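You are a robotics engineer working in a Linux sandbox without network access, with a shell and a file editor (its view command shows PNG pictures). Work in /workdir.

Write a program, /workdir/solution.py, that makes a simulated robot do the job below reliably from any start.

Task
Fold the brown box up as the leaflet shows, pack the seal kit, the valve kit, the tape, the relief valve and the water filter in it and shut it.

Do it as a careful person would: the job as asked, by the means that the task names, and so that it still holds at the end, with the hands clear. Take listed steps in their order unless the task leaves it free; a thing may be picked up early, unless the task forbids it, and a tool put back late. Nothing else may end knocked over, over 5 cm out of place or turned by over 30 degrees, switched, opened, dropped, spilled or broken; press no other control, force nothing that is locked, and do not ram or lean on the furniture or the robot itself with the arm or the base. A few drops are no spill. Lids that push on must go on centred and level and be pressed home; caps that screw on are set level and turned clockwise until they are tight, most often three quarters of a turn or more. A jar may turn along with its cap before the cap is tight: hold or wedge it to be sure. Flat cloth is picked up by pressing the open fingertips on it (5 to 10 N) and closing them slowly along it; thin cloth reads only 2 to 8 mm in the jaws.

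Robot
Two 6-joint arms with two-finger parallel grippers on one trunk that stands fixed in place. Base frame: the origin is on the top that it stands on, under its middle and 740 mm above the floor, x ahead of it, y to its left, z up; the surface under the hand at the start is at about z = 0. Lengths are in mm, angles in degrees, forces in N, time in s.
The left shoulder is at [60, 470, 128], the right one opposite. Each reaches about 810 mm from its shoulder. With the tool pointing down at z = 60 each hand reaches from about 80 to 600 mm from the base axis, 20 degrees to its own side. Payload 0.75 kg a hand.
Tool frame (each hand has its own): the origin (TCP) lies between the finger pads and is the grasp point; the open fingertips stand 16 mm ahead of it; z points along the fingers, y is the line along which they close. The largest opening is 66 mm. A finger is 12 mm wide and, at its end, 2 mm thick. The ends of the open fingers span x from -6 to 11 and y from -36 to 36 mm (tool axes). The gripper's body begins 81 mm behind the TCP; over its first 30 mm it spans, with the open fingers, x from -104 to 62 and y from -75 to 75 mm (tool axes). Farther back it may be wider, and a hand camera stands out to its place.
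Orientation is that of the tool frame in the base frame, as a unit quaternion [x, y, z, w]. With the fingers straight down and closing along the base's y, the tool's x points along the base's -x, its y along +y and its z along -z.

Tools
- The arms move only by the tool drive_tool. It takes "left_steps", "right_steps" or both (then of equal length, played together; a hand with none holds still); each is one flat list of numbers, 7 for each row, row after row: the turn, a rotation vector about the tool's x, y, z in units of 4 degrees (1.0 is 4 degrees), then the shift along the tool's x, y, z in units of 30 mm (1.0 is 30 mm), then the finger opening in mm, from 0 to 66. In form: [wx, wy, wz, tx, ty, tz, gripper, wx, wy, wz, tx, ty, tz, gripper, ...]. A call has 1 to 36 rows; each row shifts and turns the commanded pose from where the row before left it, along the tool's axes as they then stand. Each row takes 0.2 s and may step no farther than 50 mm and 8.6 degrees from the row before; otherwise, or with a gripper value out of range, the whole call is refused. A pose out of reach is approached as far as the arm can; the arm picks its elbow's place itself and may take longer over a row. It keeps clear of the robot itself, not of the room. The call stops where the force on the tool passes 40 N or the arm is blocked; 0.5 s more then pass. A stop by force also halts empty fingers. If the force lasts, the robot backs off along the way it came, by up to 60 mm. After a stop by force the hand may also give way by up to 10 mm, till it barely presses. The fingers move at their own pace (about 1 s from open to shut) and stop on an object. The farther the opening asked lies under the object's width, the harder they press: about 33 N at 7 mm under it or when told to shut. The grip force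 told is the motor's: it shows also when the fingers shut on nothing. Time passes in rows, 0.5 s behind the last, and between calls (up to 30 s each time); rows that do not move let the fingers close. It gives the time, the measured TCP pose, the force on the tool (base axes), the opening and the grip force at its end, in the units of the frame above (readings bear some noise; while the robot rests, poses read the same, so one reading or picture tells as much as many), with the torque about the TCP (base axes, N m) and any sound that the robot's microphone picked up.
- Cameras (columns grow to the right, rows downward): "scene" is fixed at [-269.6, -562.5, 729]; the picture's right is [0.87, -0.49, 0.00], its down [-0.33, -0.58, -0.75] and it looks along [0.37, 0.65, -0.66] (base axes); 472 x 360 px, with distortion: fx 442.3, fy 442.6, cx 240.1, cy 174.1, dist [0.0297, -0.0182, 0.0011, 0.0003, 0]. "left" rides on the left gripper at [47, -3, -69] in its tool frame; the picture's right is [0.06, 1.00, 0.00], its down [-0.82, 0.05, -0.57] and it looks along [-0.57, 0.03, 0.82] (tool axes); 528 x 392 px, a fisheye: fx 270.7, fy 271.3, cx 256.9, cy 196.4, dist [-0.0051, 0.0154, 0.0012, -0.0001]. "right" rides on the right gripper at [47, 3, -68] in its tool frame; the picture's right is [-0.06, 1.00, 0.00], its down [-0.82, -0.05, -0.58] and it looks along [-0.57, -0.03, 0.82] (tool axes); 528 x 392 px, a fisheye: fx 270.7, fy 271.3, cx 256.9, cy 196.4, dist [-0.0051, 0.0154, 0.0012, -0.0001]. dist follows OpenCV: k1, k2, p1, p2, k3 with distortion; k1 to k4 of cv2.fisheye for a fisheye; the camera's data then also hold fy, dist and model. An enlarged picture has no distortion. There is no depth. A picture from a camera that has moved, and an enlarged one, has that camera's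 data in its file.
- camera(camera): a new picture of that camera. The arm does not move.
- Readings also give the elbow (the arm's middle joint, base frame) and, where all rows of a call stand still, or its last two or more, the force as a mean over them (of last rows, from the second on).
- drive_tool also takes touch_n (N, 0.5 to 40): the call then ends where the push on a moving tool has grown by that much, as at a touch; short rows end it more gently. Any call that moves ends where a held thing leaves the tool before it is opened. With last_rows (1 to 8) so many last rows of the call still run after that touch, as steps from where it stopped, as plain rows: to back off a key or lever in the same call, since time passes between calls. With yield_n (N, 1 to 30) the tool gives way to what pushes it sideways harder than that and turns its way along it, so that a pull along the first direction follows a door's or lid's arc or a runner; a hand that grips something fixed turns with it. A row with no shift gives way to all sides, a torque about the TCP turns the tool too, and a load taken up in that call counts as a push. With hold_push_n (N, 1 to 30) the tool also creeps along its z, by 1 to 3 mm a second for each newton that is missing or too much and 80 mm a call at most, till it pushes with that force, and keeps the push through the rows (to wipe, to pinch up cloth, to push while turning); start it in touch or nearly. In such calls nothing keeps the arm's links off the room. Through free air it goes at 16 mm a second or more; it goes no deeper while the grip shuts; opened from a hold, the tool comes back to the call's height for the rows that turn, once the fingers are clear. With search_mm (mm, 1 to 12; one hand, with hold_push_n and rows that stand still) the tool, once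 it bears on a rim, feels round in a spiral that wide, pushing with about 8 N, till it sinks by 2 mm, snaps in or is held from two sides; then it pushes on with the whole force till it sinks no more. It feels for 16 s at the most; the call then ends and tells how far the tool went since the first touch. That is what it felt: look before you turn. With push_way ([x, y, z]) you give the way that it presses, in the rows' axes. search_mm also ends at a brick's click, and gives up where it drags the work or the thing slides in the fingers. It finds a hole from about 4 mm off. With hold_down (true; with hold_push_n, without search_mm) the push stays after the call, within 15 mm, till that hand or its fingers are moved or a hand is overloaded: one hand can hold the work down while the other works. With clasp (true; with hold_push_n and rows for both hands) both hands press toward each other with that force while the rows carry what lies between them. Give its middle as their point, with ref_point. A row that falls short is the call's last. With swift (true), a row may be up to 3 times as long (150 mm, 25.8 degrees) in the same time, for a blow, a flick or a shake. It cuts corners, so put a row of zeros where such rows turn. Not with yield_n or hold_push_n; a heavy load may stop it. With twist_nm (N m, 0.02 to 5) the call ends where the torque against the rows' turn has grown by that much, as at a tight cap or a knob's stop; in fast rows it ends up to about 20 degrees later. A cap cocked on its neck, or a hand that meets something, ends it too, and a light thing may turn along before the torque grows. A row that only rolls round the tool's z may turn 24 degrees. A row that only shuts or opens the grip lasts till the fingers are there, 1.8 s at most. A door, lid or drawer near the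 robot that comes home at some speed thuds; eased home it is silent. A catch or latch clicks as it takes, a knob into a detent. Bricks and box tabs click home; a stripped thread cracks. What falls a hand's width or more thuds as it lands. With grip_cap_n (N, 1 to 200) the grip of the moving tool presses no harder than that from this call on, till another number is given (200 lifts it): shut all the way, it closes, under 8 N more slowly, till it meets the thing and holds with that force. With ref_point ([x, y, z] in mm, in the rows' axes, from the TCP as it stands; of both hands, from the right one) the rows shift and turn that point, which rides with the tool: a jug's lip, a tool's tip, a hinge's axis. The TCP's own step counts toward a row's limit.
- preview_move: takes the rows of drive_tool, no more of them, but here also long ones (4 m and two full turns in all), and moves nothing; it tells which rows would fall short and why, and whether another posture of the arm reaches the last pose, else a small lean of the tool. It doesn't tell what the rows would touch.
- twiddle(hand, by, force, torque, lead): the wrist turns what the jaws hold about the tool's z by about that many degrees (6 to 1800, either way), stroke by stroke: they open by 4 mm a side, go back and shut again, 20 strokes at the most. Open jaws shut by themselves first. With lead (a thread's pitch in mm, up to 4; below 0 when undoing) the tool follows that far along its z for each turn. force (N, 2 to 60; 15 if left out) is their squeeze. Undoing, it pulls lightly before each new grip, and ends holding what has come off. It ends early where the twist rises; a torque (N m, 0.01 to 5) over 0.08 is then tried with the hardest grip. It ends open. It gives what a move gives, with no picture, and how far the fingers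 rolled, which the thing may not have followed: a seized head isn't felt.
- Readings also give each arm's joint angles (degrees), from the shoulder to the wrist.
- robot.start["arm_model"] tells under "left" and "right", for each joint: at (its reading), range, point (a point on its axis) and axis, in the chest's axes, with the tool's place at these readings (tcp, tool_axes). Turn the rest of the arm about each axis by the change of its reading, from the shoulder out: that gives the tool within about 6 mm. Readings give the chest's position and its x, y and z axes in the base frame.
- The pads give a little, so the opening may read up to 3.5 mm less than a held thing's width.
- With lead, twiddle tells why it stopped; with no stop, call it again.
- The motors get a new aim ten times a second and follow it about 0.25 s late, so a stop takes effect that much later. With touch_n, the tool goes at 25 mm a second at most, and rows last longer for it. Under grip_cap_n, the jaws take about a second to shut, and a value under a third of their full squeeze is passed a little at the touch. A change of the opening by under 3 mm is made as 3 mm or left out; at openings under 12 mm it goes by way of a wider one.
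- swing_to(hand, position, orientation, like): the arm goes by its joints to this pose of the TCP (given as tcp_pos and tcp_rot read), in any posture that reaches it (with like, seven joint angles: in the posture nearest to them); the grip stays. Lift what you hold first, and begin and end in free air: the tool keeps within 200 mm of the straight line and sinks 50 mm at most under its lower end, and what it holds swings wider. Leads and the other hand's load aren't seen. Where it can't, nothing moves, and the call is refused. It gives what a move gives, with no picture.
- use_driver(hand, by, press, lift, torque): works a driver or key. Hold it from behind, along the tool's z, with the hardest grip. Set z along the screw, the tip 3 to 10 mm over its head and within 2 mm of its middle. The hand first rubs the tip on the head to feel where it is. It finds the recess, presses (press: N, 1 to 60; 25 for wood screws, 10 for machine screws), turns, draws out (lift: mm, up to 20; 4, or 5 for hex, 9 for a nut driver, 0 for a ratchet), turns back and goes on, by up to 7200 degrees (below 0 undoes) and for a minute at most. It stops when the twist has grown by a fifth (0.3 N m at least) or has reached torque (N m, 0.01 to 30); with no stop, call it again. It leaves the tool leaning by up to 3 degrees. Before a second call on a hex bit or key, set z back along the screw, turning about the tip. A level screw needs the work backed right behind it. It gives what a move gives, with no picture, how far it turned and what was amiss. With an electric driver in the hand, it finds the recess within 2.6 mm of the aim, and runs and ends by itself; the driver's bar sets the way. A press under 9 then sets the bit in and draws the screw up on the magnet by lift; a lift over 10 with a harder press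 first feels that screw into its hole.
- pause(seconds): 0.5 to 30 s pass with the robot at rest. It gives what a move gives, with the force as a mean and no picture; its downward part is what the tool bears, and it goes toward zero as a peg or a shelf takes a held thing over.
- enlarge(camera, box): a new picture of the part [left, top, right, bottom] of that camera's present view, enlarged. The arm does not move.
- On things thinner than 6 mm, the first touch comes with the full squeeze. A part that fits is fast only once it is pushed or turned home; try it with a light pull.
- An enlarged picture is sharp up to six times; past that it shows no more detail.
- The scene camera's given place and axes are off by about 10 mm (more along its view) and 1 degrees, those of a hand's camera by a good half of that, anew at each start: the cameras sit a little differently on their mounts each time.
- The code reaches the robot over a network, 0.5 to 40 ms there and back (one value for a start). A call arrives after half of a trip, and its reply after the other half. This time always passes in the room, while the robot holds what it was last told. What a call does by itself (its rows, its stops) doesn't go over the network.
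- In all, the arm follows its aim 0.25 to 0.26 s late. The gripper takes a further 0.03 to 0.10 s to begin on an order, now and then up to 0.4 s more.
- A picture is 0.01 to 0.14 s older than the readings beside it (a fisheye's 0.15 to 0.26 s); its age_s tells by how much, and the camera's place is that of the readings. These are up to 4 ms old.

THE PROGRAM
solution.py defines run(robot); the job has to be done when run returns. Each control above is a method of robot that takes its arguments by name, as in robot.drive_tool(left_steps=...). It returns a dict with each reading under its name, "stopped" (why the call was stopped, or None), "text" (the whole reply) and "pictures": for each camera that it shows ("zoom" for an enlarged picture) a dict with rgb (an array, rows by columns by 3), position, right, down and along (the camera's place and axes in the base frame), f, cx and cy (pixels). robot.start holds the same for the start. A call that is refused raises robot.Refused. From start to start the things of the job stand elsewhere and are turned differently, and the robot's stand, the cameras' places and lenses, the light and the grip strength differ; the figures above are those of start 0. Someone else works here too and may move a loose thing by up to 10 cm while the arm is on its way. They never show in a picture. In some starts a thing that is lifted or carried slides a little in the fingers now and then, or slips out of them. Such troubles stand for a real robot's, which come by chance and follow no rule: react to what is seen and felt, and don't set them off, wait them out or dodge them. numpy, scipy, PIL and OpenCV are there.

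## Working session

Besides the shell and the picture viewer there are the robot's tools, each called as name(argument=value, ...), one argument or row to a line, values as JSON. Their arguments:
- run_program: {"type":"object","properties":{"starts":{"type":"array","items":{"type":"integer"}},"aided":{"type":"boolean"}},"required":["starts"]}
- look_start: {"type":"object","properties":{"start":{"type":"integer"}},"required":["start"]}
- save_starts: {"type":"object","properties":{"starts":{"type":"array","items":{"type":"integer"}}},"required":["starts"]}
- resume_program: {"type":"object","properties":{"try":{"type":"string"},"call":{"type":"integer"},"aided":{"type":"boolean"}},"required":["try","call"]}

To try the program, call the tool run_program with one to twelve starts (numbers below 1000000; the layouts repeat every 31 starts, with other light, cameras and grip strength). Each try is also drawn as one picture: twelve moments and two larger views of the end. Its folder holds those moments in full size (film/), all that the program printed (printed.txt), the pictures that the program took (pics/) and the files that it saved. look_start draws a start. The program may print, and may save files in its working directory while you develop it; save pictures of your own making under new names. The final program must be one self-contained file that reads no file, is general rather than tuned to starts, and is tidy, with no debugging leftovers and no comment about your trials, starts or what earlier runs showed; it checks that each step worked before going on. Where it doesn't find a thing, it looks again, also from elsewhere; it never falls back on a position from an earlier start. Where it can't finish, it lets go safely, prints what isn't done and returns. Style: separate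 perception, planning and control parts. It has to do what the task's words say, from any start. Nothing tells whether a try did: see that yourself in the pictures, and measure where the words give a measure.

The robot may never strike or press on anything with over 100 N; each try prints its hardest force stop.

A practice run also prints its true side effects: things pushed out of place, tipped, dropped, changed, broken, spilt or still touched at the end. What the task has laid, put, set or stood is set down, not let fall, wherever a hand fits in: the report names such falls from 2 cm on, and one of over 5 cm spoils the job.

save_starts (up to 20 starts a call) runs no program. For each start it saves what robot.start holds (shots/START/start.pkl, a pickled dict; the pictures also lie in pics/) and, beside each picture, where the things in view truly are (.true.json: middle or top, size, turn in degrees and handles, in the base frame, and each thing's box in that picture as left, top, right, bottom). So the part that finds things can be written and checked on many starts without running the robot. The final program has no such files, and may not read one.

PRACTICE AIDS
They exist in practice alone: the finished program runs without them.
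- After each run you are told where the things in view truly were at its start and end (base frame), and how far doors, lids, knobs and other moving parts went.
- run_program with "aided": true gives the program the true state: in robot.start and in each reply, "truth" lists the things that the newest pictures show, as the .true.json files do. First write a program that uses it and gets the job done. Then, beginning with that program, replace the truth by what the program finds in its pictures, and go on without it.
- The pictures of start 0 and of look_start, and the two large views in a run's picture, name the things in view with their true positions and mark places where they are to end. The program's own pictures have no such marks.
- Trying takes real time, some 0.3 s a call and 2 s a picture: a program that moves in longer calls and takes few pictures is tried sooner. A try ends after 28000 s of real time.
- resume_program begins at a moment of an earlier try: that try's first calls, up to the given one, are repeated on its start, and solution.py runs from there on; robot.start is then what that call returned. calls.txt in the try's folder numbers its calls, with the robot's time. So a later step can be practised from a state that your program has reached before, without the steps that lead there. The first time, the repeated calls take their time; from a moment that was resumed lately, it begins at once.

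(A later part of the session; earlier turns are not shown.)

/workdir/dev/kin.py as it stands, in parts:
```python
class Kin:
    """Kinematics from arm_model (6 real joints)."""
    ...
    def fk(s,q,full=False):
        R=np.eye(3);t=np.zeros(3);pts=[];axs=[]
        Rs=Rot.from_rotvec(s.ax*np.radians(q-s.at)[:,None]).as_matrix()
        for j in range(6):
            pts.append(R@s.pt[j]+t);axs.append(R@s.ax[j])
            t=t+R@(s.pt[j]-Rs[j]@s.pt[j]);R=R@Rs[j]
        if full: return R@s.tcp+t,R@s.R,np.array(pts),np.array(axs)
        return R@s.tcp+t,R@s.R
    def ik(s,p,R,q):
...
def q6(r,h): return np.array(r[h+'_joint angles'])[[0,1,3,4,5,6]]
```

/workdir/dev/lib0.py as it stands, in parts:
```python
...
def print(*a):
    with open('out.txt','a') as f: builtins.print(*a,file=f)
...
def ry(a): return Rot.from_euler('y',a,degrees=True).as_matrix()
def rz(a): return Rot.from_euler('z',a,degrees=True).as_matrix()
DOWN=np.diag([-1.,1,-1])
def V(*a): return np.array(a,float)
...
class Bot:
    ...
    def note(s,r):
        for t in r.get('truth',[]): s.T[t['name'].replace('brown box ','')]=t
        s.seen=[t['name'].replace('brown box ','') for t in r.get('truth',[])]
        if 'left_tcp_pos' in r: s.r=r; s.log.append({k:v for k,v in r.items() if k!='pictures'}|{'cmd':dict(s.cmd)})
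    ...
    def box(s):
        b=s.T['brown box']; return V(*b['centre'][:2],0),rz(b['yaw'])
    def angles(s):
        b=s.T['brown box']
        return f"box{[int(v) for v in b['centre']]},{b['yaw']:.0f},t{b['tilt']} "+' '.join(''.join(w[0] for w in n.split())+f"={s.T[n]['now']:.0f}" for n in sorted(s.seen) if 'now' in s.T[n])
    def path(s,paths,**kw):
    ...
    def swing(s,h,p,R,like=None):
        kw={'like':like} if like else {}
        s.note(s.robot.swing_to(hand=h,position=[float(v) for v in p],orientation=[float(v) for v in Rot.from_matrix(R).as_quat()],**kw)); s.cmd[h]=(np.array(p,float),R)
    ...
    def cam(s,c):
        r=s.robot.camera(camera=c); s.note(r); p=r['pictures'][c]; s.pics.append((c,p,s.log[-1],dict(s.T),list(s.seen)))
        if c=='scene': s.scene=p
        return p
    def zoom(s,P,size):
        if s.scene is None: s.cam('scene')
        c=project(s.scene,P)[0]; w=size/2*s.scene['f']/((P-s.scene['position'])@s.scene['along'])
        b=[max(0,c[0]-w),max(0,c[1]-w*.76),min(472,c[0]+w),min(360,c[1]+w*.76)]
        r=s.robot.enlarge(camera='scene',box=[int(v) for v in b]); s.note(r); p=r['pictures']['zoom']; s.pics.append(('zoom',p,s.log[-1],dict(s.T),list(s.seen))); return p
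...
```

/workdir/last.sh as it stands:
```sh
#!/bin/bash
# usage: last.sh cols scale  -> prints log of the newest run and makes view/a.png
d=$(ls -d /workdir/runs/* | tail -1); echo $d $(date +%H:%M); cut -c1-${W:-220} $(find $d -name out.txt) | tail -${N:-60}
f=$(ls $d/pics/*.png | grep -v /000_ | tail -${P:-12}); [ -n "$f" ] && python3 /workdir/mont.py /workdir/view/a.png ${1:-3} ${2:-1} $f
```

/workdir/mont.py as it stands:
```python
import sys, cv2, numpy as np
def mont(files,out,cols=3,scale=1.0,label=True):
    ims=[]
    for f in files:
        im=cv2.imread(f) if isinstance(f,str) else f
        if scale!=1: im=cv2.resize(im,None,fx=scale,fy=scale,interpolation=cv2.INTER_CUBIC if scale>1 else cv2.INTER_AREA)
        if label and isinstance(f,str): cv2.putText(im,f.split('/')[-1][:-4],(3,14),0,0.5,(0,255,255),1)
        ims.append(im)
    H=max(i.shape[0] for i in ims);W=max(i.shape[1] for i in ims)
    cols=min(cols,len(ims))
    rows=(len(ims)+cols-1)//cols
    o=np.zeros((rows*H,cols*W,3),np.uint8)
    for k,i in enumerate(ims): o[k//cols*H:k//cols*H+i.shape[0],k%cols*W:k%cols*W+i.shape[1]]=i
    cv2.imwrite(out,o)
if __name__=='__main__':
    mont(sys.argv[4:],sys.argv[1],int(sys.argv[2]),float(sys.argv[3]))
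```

```bash
cd /workdir
cat > dev/ctl.py <<'EOF'
MASSES=((0.8,1,2,.7,1),(0.35,2,3,.5,2),(0.4,3,4,.5,3),(0.15,4,5,.4,4))
def grav(K,q):
    p,R,pts,axs=K.fk(q,True)
    ms=[(m,pts[a]*(1-t)+pts[b]*t,k) for m,a,b,t,k in MASSES]+[(0.85,pts[5]+R@V(-20,0,0),5)]
    return np.array([sum(m*9.81e-3*(axs[j][1]*(c-pts[j])[0]-axs[j][0]*(c-pts[j])[1]) for m,c,k in ms if k>=j) for j in range(6)])
TIP=V(0,0,16)
class Arm:
    """poses are TRUE poses of the fingertip centre"""
    def __init__(s,b,h,model,off,shift):
        s.b=b;s.h=h;s.K=Kin(model);s.off=np.array(off);s.shift=np.array(shift)
        s.fr=V(.28,.38,.55,.18,.15,.35); s.frg=V(0,.035,0,0,0,0); s.sag=V(0,.14,.11,.3,.3,0); s.comp=V(.2,.125,.125,.3,.2,.5); s.bias=np.zeros(6); s.lead=np.zeros(6); s.reset()
    def reset(s): s.q=s.qtrue(); s.aim=s.pose(); s.force=np.zeros(3)
    def qtrue(s): return s.K.ik(*s.b.pose(s.h),q6(s.b.r,s.h))[0]+s.off
    def pose(s):
        p,R=s.K.fk(s.qtrue()); return p+s.shift+R@TIP,R
    def command(s,q,F):
        p,R,pts,axs=s.K.fk(q,True); g=grav(s.K,q)
        tau=np.cross(axs,p+R@TIP-pts)@F/1000
        return s.K.fk(q-s.off-s.sag*g+s.lead*(s.fr+s.frg*np.abs(g))-s.bias+s.comp*tau)
    def convert(s,ws):
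        out=[]
        for w in ws:
            p,R,g,F=w
            q,e=s.K.ik(p-s.shift-R@TIP,R,s.q)
            if e>.5: print('  IK fail',s.h,p,round(e,1),q)
            s.lead=np.clip(s.lead+(q-s.q)/.08,-1,1); s.q=q; s.aim=(p,R); s.force=F
            out.append((*s.command(q,F),g))
        return out
    def line(s,p=None,R=None,g=None,F=(0,0,0),step=25,turn=6,n=None,frm=None):
        p0,R0=frm[:2] if frm else s.aim; F0=frm[3] if frm else s.force
        L=s.b.line(s.h,p,R,g,step,turn,n,frm=(p0,R0))
        return [(*w,F0+(V(*F)-F0)*(i+1)/len(L)) for i,w in enumerate(L)]
    def run(s,ws,**kw): return s.b.path({s.h:s.convert(ws)},**kw)
    def go(s,*a,**k): return s.run(s.line(*a,**k))
    def by(s,d,**k): return s.go(s.aim[0]+V(*d),**k)
    def trim(s):
        s.bias+=.8*(s.qtrue()-s.q); s.q=s.qtrue(); s.go(F=s.force)
    def sync(s,p,R):
        s.b.swing(s.h,*s.convert(s.line(p,R))[-1][:2],like=[float(v) for v in np.insert(s.q,2,0)])
    def show(s,tag='',only=None):
        p,R=s.pose(); c,B=s.b.box(); a=s.b.angles().split()
        print(str(tag).ljust(6),f"t{s.b.r['time']}",s.h[0],B.T@(p-c),'err',B.T@(p-s.aim[0]),'F',np.round(B.T@s.b.r[s.h+'_wrist_force']),'g',s.b.r[s.h+'_finger_gap'],' '.join(x for x in a if not x.endswith(('=0','=-0'))))
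def both(A,wa,Bm,wb): return A.b.path({A.h:A.convert(wa),Bm.h:Bm.convert(wb)})
EOF
python3 - <<'EOF'
import pickle
st=pickle.load(open('/workdir/shots/2/start.pkl','rb'))
open('/workdir/dev/s2.py','w').write(f"""MODEL={st['arm_model']}
def arms(b): return Arm(b,'left',MODEL['left'],[1.59,.33,-.43,-4.55,.29,-.76],[1.05,-1.7,.65]),Arm(b,'right',MODEL['right'],[.39,.44,-.06,-1.57,.92,1.9],[2.5,1.19,1.29])
""")
EOF
cat > dev/e.py <<'EOF'
def exp(b):
    F,K=arms(b); c,B=V(186,-96,0),rz(-165.2); W=lambda *p: c+B@V(*p)
    b.cam('scene')
    F.sync(V(260,250,200),rz(-45)@DOWN); K.sync(V(260,-300,200),rz(45)@DOWN)
    RF=rz(-80)@ry(-35)@DOWN
    F.go(W(-20,-50,60),RF,0); F.go(W(-20,-50,12),step=10); F.show('F'); F.trim(); F.show('F')
    F.go(W(-20,-50,3),step=3); F.show('F'); F.go(F=(0,0,-8),n=2); F.show('F')
    # right side (toward the mast): the tip pushes on its edge and follows the arc
    R=B@ry(25)@rz(-90)@DOWN
    K.go(W(170,60,60),R,0); K.go(W(168,60,10),step=10); K.show(); K.trim(); K.show()
    K.go(W(166,60,1),step=3); K.show('down')
    for x in (163,160,157,154): K.go(W(x,60,1),step=2); K.show(x)
    b.zoom(W(130,50,20),220); b.cam('left')
    for a in list(range(5,30,5))+list(range(30,91,15)):
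        r=47; K.go(W(106.5+r*np.cos(np.radians(a)),60,1+r*np.sin(np.radians(a))),step=3); K.show(a)
        if a in(15,45,90): b.cam('left')
    K.go(W(170,60,30),step=10); K.show(); b.cam('left')
    for i in range(2):
        b.note(b.robot.pause(seconds=3)); K.show()
EOF
cat > mk.sh <<'EOF'
cd /workdir; cat dev/lib0.py dev/kin.py dev/ctl.py dev/s2.py dev/e.py > solution.py
EOF
chmod +x mk.sh; ./mk.sh
```

```text
(no output)
```

run_program(
  starts=[2],
  aided=true,
)

```text
start 2: the program ran to its end; ended at 42 s after 35 calls; force stops 0; side effects: kit box is still touched; picture: runs/010_start2/film.png
truly, at the start (base frame, mm): brown box middle [186.0, -96.0, 2.0], turned -165.0 degrees; seal kit middle [210.0, 186.0, 22.0], turned 177.0 degrees; brown box inside top [186.0, -98.0, 3.0], turned -165.0 degrees; valve kit middle [212.0, 286.0, 22.0], turned -178.0 degrees; tape middle [110.0, 189.0, 21.0], turned 89.0 degrees; relief valve middle [107.0, 289.0, 23.0], turned 89.0 degrees; water filter middle [21.0, 241.0, 23.0], turned 179.0 degrees; brown box lid flap middle [265.0, -395.0, 2.0], turned to 0.0 degrees (shut 90.0, open 0.0); brown box left lid wing middle [359.0, -272.0, 2.0], turned to 0.0 degrees (shut 90.0, open 0.0); brown box lid middle [240.0, -300.0, 2.0], turned to -0.0 degrees (shut 90.0, open 0.0); brown box right lid wing middle [123.0, -335.0, 2.0], turned to 0.0 degrees (shut 90.0, open 0.0); brown box left back ear middle [342.0, -166.0, 2.0], turned to 0.0 degrees (shut 90.0, open 0.0); brown box back wall middle [214.0, -201.0, 2.0], turned to -0.0 degrees (shut 90.0, open 0.0); spares board middle [126.0, 239.0, 6.0], turned 89.0 degrees; brown box right back ear middle [85.0, -234.0, 2.0], turned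 to 0.0 degrees (shut 90.0, open 0.0)
truly, at the end (base frame, mm): brown box middle [188.0, -97.0, 2.0], turned -164.0 degrees; seal kit middle [210.0, 186.0, 22.0], turned 177.0 degrees; brown box inside top [188.0, -99.0, 3.0], turned -164.0 degrees; valve kit middle [212.0, 286.0, 22.0], turned -178.0 degrees; tape middle [110.0, 189.0, 21.0], turned 89.0 degrees; relief valve middle [107.0, 289.0, 23.0], turned 89.0 degrees; water filter middle [21.0, 241.0, 23.0], turned 179.0 degrees; brown box front wall middle [159.0, 7.0, 2.0], turned to 0.0 degrees (shut 90.0, open 0.0); brown box right back ear middle [89.0, -236.0, 2.0], turned to 0.0 degrees (shut 90.0, open 0.0); brown box right side middle [60.0, -133.0, 2.0], turned to 0.0 degrees (shut 90.0, open 0.0); brown box wall top middle [151.0, 36.0, 2.0], turned to -0.0 degrees (shut 90.0, open 0.0); brown box inner wall middle [143.0, 64.0, 2.0], turned to -0.0 degrees (shut 90.0, open 0.0); brown box left front ear middle [287.0, 42.0, 2.0], turned to 0.0 degrees (shut 90.0, open 0.0); brown box left side middle [316.0, -61.0, 2.0], turned to 0.0 degrees (shut 90.0, open 0.0); brown box right front ear middle [31.0, -29.0, 2.0], turned to 0.0 degrees (shut 90.0, open 0.0); brown box back wall middle [217.0, -201.0, 2.0], turned to 0.0 degrees (shut 90.0, open 0.0)
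truly, parts that move: brown box lid flap turns from 90 (shut) to 0 (open) degrees: 0 at the start, 0 to 0 on the way, 0 at the end; brown box left lid wing turns from 90 (shut) to 0 (open) degrees: 0 at the start, 0 to 0 on the way, 0 at the end; brown box lid turns from 90 (shut) to 0 (open) degrees: -0 at the start, -0 to -0 on the way, -0 at the end; brown box right lid wing turns from 90 (shut) to 0 (open) degrees: 0 at the start, 0 to 0 on the way, 0 at the end; brown box left back ear turns from 90 (shut) to 0 (open) degrees: 0 at the start, 0 to 0 on the way, 0 at the end; brown box back wall turns from 90 (shut) to 0 (open) degrees: -0 at the start, -0 to -0 on the way, 0 at the end; brown box right back ear turns from 90 (shut) to 0 (open) degrees: 0 at the start, 0 to 0 on the way, 0 at the end; brown box left front ear turns from 90 (shut) to 0 (open) degrees: -0 at the start, -0 to -0 on the way, 0 at the end
```

```bash
cd /workdir; P=6 ./last.sh 3 0.9
```

```text
/workdir/runs/010_start2 08:55
F      t8.0 l [-18.2 -51.5  10.4] err [ 2.  -1.6 -1.6] F [0. 1. 4.] g 0.0 box[186, -96, 2],-165,t0
F      t8.7 l [-19.5 -48.8  12.6] err [0.6 1.1 0.6] F [ 1. -7.  0.] g 0.0 box[186, -96, 2],-165,t0
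F      t9.8 l [-20.9 -48.5   8.6] err [-0.5  2.4  5.6] F [ 0. -1.  6.] g 0.0 box[186, -97, 2],-165,t0
F      t10.8 l [-20.9 -48.5   8.6] err [-0.5  2.4  5.6] F [ 0. -1.  7.] g 0.0 box[186, -97, 2],-165,t0
       t15.4 r [167.8  60.    8.7] err [-0.2  1.5 -1.3] F [ 1. -1.  3.] g 0.0 box[186, -97, 2],-165,t0
       t16.1 r [167.2  56.4  10.1] err [-0.7 -2.   0.1] F [-2.  0. -4.] g 0.0 box[186, -97, 2],-165,t0
down   t17.5 r [167.7  58.    2.2] err [ 1.8 -0.5  1.2] F [ 4.  0. 10.] g 0.0 box[186, -97, 2],-165,t0
163    t18.4 r [167.7  58.    2.2] err [ 4.8 -0.5  1.2] F [ 5. -1.  8.] g 0.0 box[186, -97, 2],-165,t0
160    t19.3 r [162.7  57.5   2.1] err [ 2.7 -0.9  1.1] F [ 4. -4.  0.] g 0.0 box[186, -97, 2],-165,t0
157    t20.3 r [161.   57.8   2.1] err [ 4.  -0.6  1.1] F [ 4. -3. -2.] g 0.0 box[186, -97, 2],-165,t0
154    t21.2 r [160.4  57.    1.9] err [ 5.5 -1.2  0.9] F [ 5. -3.  0.] g 0.0 box[187, -97, 2],-165,t0
5      t22.2 r [157.8  53.8   6.2] err [ 1.6 -1.5  1.1] F [ 1.  1. -4.] g 0.0 box[188, -97, 2],-164,t0
10     t23.1 r [156.8  53.3  10.2] err [ 1.2 -1.9  1. ] F [ 1.  0. -5.] g 0.0 box[188, -97, 2],-164,t0
15     t24.0 r [155.2  53.3  14.7] err [ 0.4 -2.   1.5] F [ 2.  2. -6.] g 0.0 box[188, -97, 2],-164,t0
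20     t25.0 r [153.5  52.8  19.7] err [-0.1 -2.5  2.6] F [ 2. -0. -4.] g 0.0 box[188, -97, 2],-164,t0
25     t25.9 r [152.2  53.5  22.6] err [ 0.2 -1.9  1.7] F [ 1.  1. -6.] g 0.0 box[188, -97, 2],-164,t0
30     t26.8 r [150.5  54.1  26. ] err [ 0.4 -1.3  1.5] F [-0.  1. -4.] g 0.0 box[188, -97, 2],-164,t0
45     t28.4 r [143.   54.7  35.6] err [ 0.4 -0.8  1.4] F [ 0.  0. -4.] g 0.0 box[188, -97, 2],-164,t0
60     t29.9 r [133.2  54.4  42.4] err [ 0.3 -1.3  0.7] F [ 1.  1. -3.] g 0.0 box[188, -97, 2],-164,t0
75     t31.5 r [121.8  54.6  48.3] err [ 0.3 -1.4  1.9] F [ 0.  0. -4.] g 0.0 box[188, -97, 2],-164,t0
90     t33.0 r [109.4  53.4  50.6] err [ 0.  -2.9  2.6] F [ 1. -1. -2.] g 0.0 box[188, -97, 2],-164,t0
       t35.0 r [171.9  56.1  28.5] err [-1.   1.2 -1.5] F [-2.  4.  0.] g 0.0 box[188, -97, 2],-164,t0
       t38.5 r [172.3  55.5  28.7] err [-0.6  0.6 -1.3] F [-2.  4. -0.] g 0.0 box[188, -97, 2],-164,t0
       t42.0 r [173.   54.7  29.3] err [ 0.1 -0.2 -0.7] F [-2.  3.  1.] g 0.0 box[188, -97, 2],-164,t0
real 83
```

View /workdir/view/a.png

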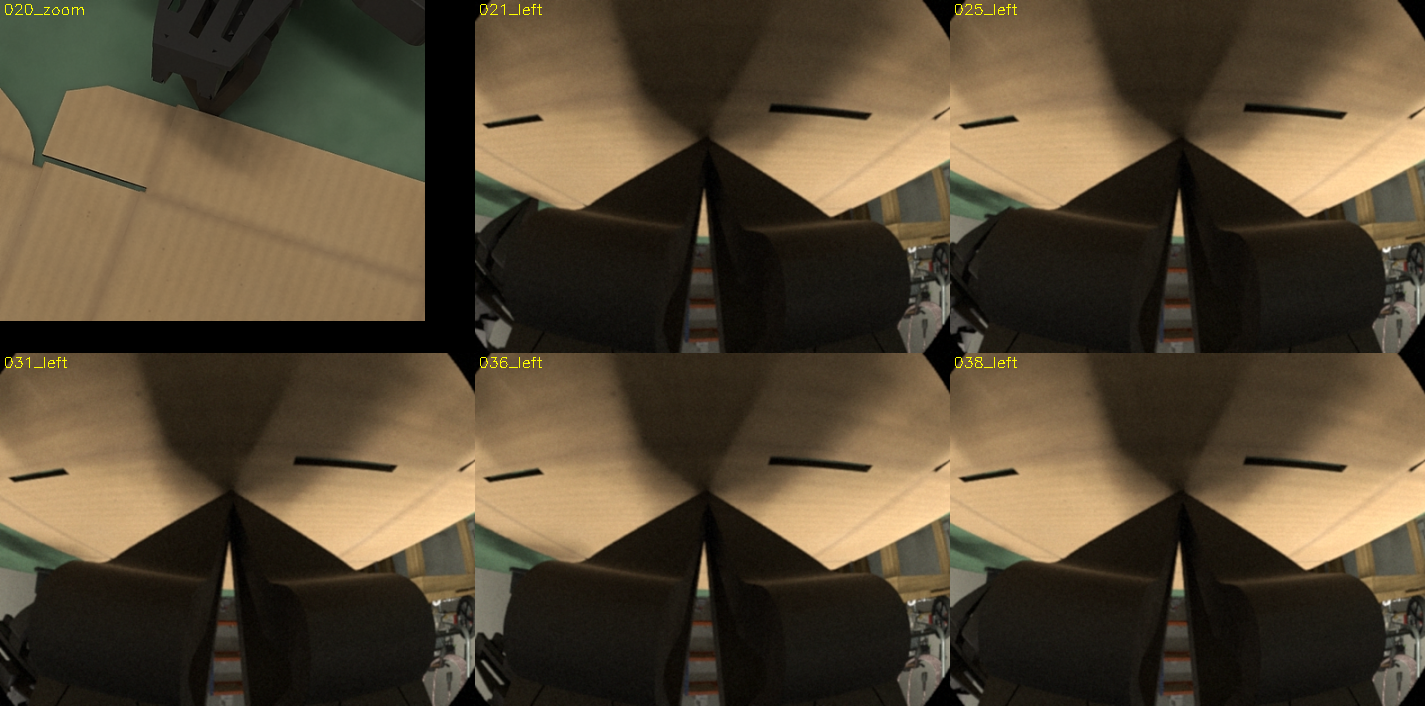

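```bash
cd /workdir; sed -i 's/^TIP=V(0,0,16)/TIP=V(3,0,16)/' dev/ctl.py; cat > dev/e.py <<'EOF'
def exp(b):
    F,K=arms(b); c,B=V(186,-96,0),rz(-165.2); W=lambda *p: c+B@V(*p)
    F.sync(V(260,250,200),rz(-45)@DOWN); K.sync(V(260,-300,200),rz(45)@DOWN)
    RF=B@rz(90)@ry(-35)@DOWN
    F.go(W(-20,0,60),RF,66); F.go(W(-20,0,14),step=10); F.trim(); F.show('F')
    F.go(W(-20,0,6.5),step=3); F.show('F'); F.go(F=(0,0,-10),n=2); F.show('F')
    R=B@ry(25)@rz(-90)@DOWN; y=20
    K.go(W(170,y,60),R,0); K.go(W(166,y,10),step=10); K.trim(); K.show()
    b.zoom(W(130,30,20),220)
    K.go(W(165,y,1.5),step=3); K.show('down')
    for x in (160,157,154): K.go(W(x,y,1.5),step=2); K.show(x)
    def arc(a,r): K.go(W(106.5+r*np.cos(np.radians(a)),y,1+r*np.sin(np.radians(a))),step=3); K.show(a)
    for a in [3,6,10,15,20,30,45,60,75,90]:
        arc(a,47)
        if a in(15,45,90): b.zoom(W(130,30,20),220)
    K.go(W(170,y,20),step=10); K.show();  b.zoom(W(130,30,20),220)
    for i in range(2):
        b.note(b.robot.pause(seconds=3)); K.show()
EOF
./mk.sh
```

```text
(no output)
```

run_program(
  starts=[2],
  aided=true,
)

```text
start 2: the program ran to its end; ended at 42 s after 32 calls; force stops 0; side effects: kit box is still touched; picture: runs/011_start2/film.png
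truly, at the start (base frame, mm): brown box middle [186.0, -96.0, 2.0], turned -165.0 degrees; seal kit middle [210.0, 186.0, 22.0], turned 177.0 degrees; brown box inside top [186.0, -98.0, 3.0], turned -165.0 degrees; valve kit middle [212.0, 286.0, 22.0], turned -178.0 degrees; tape middle [110.0, 189.0, 21.0], turned 89.0 degrees; relief valve middle [107.0, 289.0, 23.0], turned 89.0 degrees; water filter middle [21.0, 241.0, 23.0], turned 179.0 degrees; brown box lid flap middle [265.0, -395.0, 2.0], turned to 0.0 degrees (shut 90.0, open 0.0); brown box left lid wing middle [359.0, -272.0, 2.0], turned to 0.0 degrees (shut 90.0, open 0.0); brown box lid middle [240.0, -300.0, 2.0], turned to -0.0 degrees (shut 90.0, open 0.0); brown box right lid wing middle [123.0, -335.0, 2.0], turned to 0.0 degrees (shut 90.0, open 0.0); brown box left back ear middle [342.0, -166.0, 2.0], turned to 0.0 degrees (shut 90.0, open 0.0); brown box back wall middle [214.0, -201.0, 2.0], turned to -0.0 degrees (shut 90.0, open 0.0); spares board middle [126.0, 239.0, 6.0], turned 89.0 degrees; brown box right back ear middle [85.0, -234.0, 2.0], turned to 0.0 degrees (shut 90.0, open 0.0)
truly, at the end (base frame, mm): brown box middle [187.0, -96.0, 2.0], turned -165.0 degrees; seal kit middle [210.0, 186.0, 22.0], turned 177.0 degrees; brown box inside top [187.0, -98.0, 3.0], turned -165.0 degrees; valve kit middle [212.0, 286.0, 22.0], turned -178.0 degrees; tape middle [110.0, 189.0, 21.0], turned 89.0 degrees; relief valve middle [107.0, 289.0, 23.0], turned 89.0 degrees; water filter middle [21.0, 241.0, 23.0], turned 179.0 degrees; brown box right side middle [58.0, -130.0, 2.0], turned to 0.1 degrees (shut 90.0, open 0.0); brown box right back ear middle [86.0, -234.0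, 2.0], turned to 0.0 degrees (shut 90.0, open 0.0); brown box front wall middle [159.0, 9.0, 2.0], turned to 0.0 degrees (shut 90.0, open 0.0); brown box left side middle [316.0, -62.0, 2.0], turned to 0.1 degrees (shut 90.0, open 0.0); brown box back wall middle [215.0, -201.0, 2.0], turned to 0.0 degrees (shut 90.0, open 0.0); brown box wall top middle [151.0, 37.0, 2.0], turned to -0.0 degrees (shut 90.0, open 0.0); brown box right front ear middle [31.0, -26.0, 2.0], turned to 0.0 degrees (shut 90.0, open 0.0); brown box left front ear middle [288.0, 42.0, 2.0], turned to -0.0 degrees (shut 90.0, open 0.0); brown box inner wall middle [144.0, 66.0, 2.0], turned to -0.0 degrees (shut 90.0, open 0.0)
truly, parts that move: brown box lid flap turns from 90 (shut) to 0 (open) degrees: 0 at the start, 0 to 0 on the way, 0 at the end; brown box left lid wing turns from 90 (shut) to 0 (open) degrees: 0 at the start, 0 to 0 on the way, 0 at the end; brown box lid turns from 90 (shut) to 0 (open) degrees: -0 at the start, -0 to -0 on the way, -0 at the end; brown box right lid wing turns from 90 (shut) to 0 (open) degrees: 0 at the start, 0 to 0 on the way, 0 at the end; brown box left back ear turns from 90 (shut) to 0 (open) degrees: 0 at the start, 0 to 0 on the way, 0 at the end; brown box back wall turns from 90 (shut) to 0 (open) degrees: -0 at the start, -0 to -0 on the way, 0 at the end; brown box right back ear turns from 90 (shut) to 0 (open) degrees: 0 at the start, 0 to 0 on the way, 0 at the end; brown box left front ear turns from 90 (shut) to 0 (open) degrees: -0 at the start, -0 to -0 on the way, -0 at the end
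```

```bash
cd /workdir; P=4 ./last.sh 4 0.8
```

```text
/workdir/runs/011_start2 08:58
F      t8.9 l [-19.    0.   13.7] err [ 1.  -0.1 -0.3] F [ 2. -5.  1.] g 65.9 box[186, -96, 2],-165,t0
F      t10.0 l [-17.8  -0.8   7.9] err [ 2.2 -0.9  1.4] F [1. 2. 4.] g 65.9 box[186, -96, 2],-165,t0
F      t11.1 l [-17.8  -1.1   6.4] err [ 2.2 -1.2 -0.1] F [ 1. -1.  8.] g 65.9 box[186, -96, 2],-165,t0
       t16.7 r [167.   17.1  10.1] err [ 0.9 -2.3  0.1] F [-1.  5.  0.] g 0.0 box[186, -96, 2],-165,t0
down   t17.9 r [166.3  18.6   2.2] err [ 1.2 -0.9  0.7] F [ 2. -1.  8.] g 0.0 box[186, -96, 2],-165,t0
160    t19.0 r [166.3  18.6   2.2] err [ 6.3 -0.8  0.7] F [ 5. -2.  6.] g 0.0 box[186, -96, 2],-165,t0
157    t19.9 r [160.9  18.4   2.1] err [ 3.8 -1.   0.6] F [ 4. -4.  1.] g 0.0 box[186, -96, 2],-165,t0
154    t20.9 r [160.7  18.    2. ] err [ 6.7 -1.4  0.5] F [ 6. -5. -0.] g 0.0 box[186, -96, 2],-165,t0
3      t21.6 r [161.1  18.4   3. ] err [ 6.6 -0.8 -0.5] F [ 5. -2. -3.] g 0.0 box[187, -96, 2],-165,t0
6      t22.4 r [155.3  17.    6.7] err [ 1.  -2.2  0.8] F [ 0. -1. -3.] g 0.0 box[187, -96, 2],-165,t0
10     t23.3 r [154.6  16.2  10.7] err [ 0.8 -3.   1.5] F [ 1. -1. -4.] g 0.0 box[187, -96, 2],-165,t0
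15     t24.3 r [153.5  17.   14. ] err [ 0.6 -2.2  0.9] F [ 1.  1. -4.] g 0.0 box[187, -96, 2],-165,t0
20     t25.2 r [151.8  17.4  18.8] err [ 0.1 -1.9  1.8] F [ 1.  1. -5.] g 0.0 box[187, -96, 2],-165,t0
30     t26.3 r [148.5  18.6  25.5] err [ 0.3 -0.6  1. ] F [ 1.  0. -4.] g 0.0 box[187, -96, 2],-165,t0
45     t27.9 r [140.5  18.2  34.8] err [-0.2 -1.   0.5] F [ 1.  1. -5.] g 0.0 box[187, -96, 2],-165,t0
60     t29.4 r [130.6  17.3  43.9] err [-0.4 -1.9  2.2] F [ 1. -1. -2.] g 0.0 box[187, -96, 2],-165,t0
75     t30.9 r [118.9  18.   47.4] err [-0.8 -1.3  1. ] F [ 1.  0. -4.] g 0.0 box[187, -96, 2],-165,t0
90     t32.5 r [106.4  16.9  49.8] err [-1.2 -2.4  1.8] F [ 2. -1. -3.] g 0.0 box[187, -96, 2],-165,t0
       t34.5 r [170.1  20.6  17.7] err [-1.   1.4 -2.3] F [-1.  0.  3.] g 0.0 box[187, -96, 2],-165,t0
       t38.1 r [170.9  20.1  17.3] err [-0.2  1.  -2.7] F [-0. -0.  2.] g 0.0 box[187, -96, 2],-165,t0
       t41.6 r [171.1  20.1  17. ] err [ 0.   0.9 -3. ] F [-0. -1.  2.] g 0.0 box[187, -96, 2],-165,t0
real 92
```

View /workdir/view/a.png

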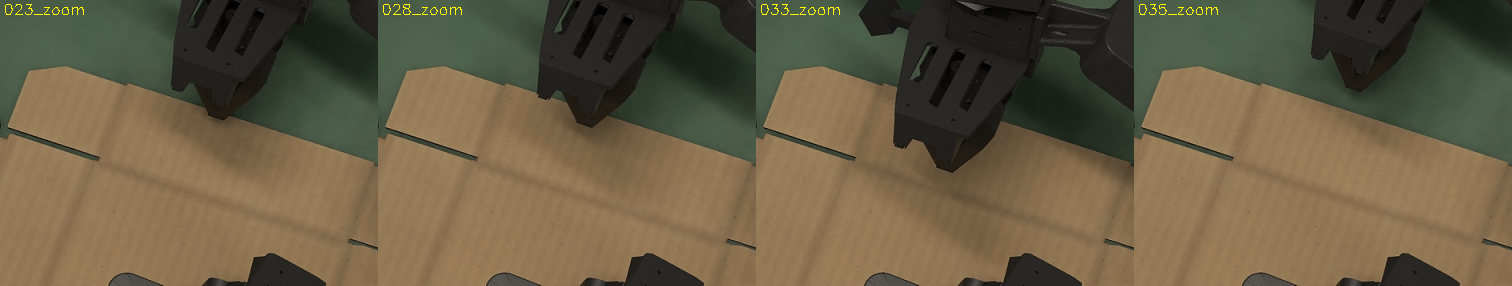

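```bash
cd /workdir && ls -la . dev && cat mk.sh last.sh
```

```text
.:
total 60
drwxr-xr-x  8 agent agent  4096 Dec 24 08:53 .
drwxr-xr-x 22 root  root   4096 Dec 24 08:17 ..
drwxr-xr-x  2 agent agent  4096 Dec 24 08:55 dev
-rwxr-xr-x  1 agent agent   351 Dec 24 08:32 last.sh
-rwxr-xr-x  1 agent agent    84 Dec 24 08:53 mk.sh
-rw-r--r--  1 agent agent   798 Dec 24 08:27 mont.py
drwxr-xr-x  2 agent agent  4096 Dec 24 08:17 pics
drwxr-xr-x 13 agent agent  4096 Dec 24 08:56 runs
drwxr-xr-x 33 agent agent  4096 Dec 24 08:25 shots
-rw-r--r--  1 agent agent 11738 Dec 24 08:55 solution.py
drwxr-xr-x  3 agent agent  4096 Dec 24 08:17 start0
drwxr-xr-x  2 agent agent  4096 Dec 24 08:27 view

dev:
total 40
drwxr-xr-x 2 agent agent 4096 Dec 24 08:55 .
drwxr-xr-x 8 agent agent 4096 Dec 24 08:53 ..
-rw-r--r-- 1 agent agent 2510 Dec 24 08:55 ctl.py
-rw-r--r-- 1 agent agent  947 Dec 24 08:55 e.py
-rw-r--r-- 1 agent agent 2743 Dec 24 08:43 fit0.py
-rw-r--r-- 1 agent agent 1310 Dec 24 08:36 kin.py
-rw-r--r-- 1 agent agent 5393 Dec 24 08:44 lib0.py
-rw-r--r-- 1 agent agent  163 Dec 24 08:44 off.py
-rw-r--r-- 1 agent agent 1578 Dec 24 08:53 s2.py
cd /workdir; cat dev/lib0.py dev/kin.py dev/ctl.py dev/s2.py dev/e.py > solution.py
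#!/bin/bash
# usage: last.sh cols scale  -> prints log of the newest run and makes view/a.png
d=$(ls -d /workdir/runs/* | tail -1); echo $d $(date +%H:%M); cut -c1-${W:-220} $(find $d -name out.txt) | tail -${N:-60}
f=$(ls $d/pics/*.png | grep -v /000_ | tail -${P:-12}); [ -n "$f" ] && python3 /workdir/mont.py /workdir/view/a.png ${1:-3} ${2:-1} $f
```

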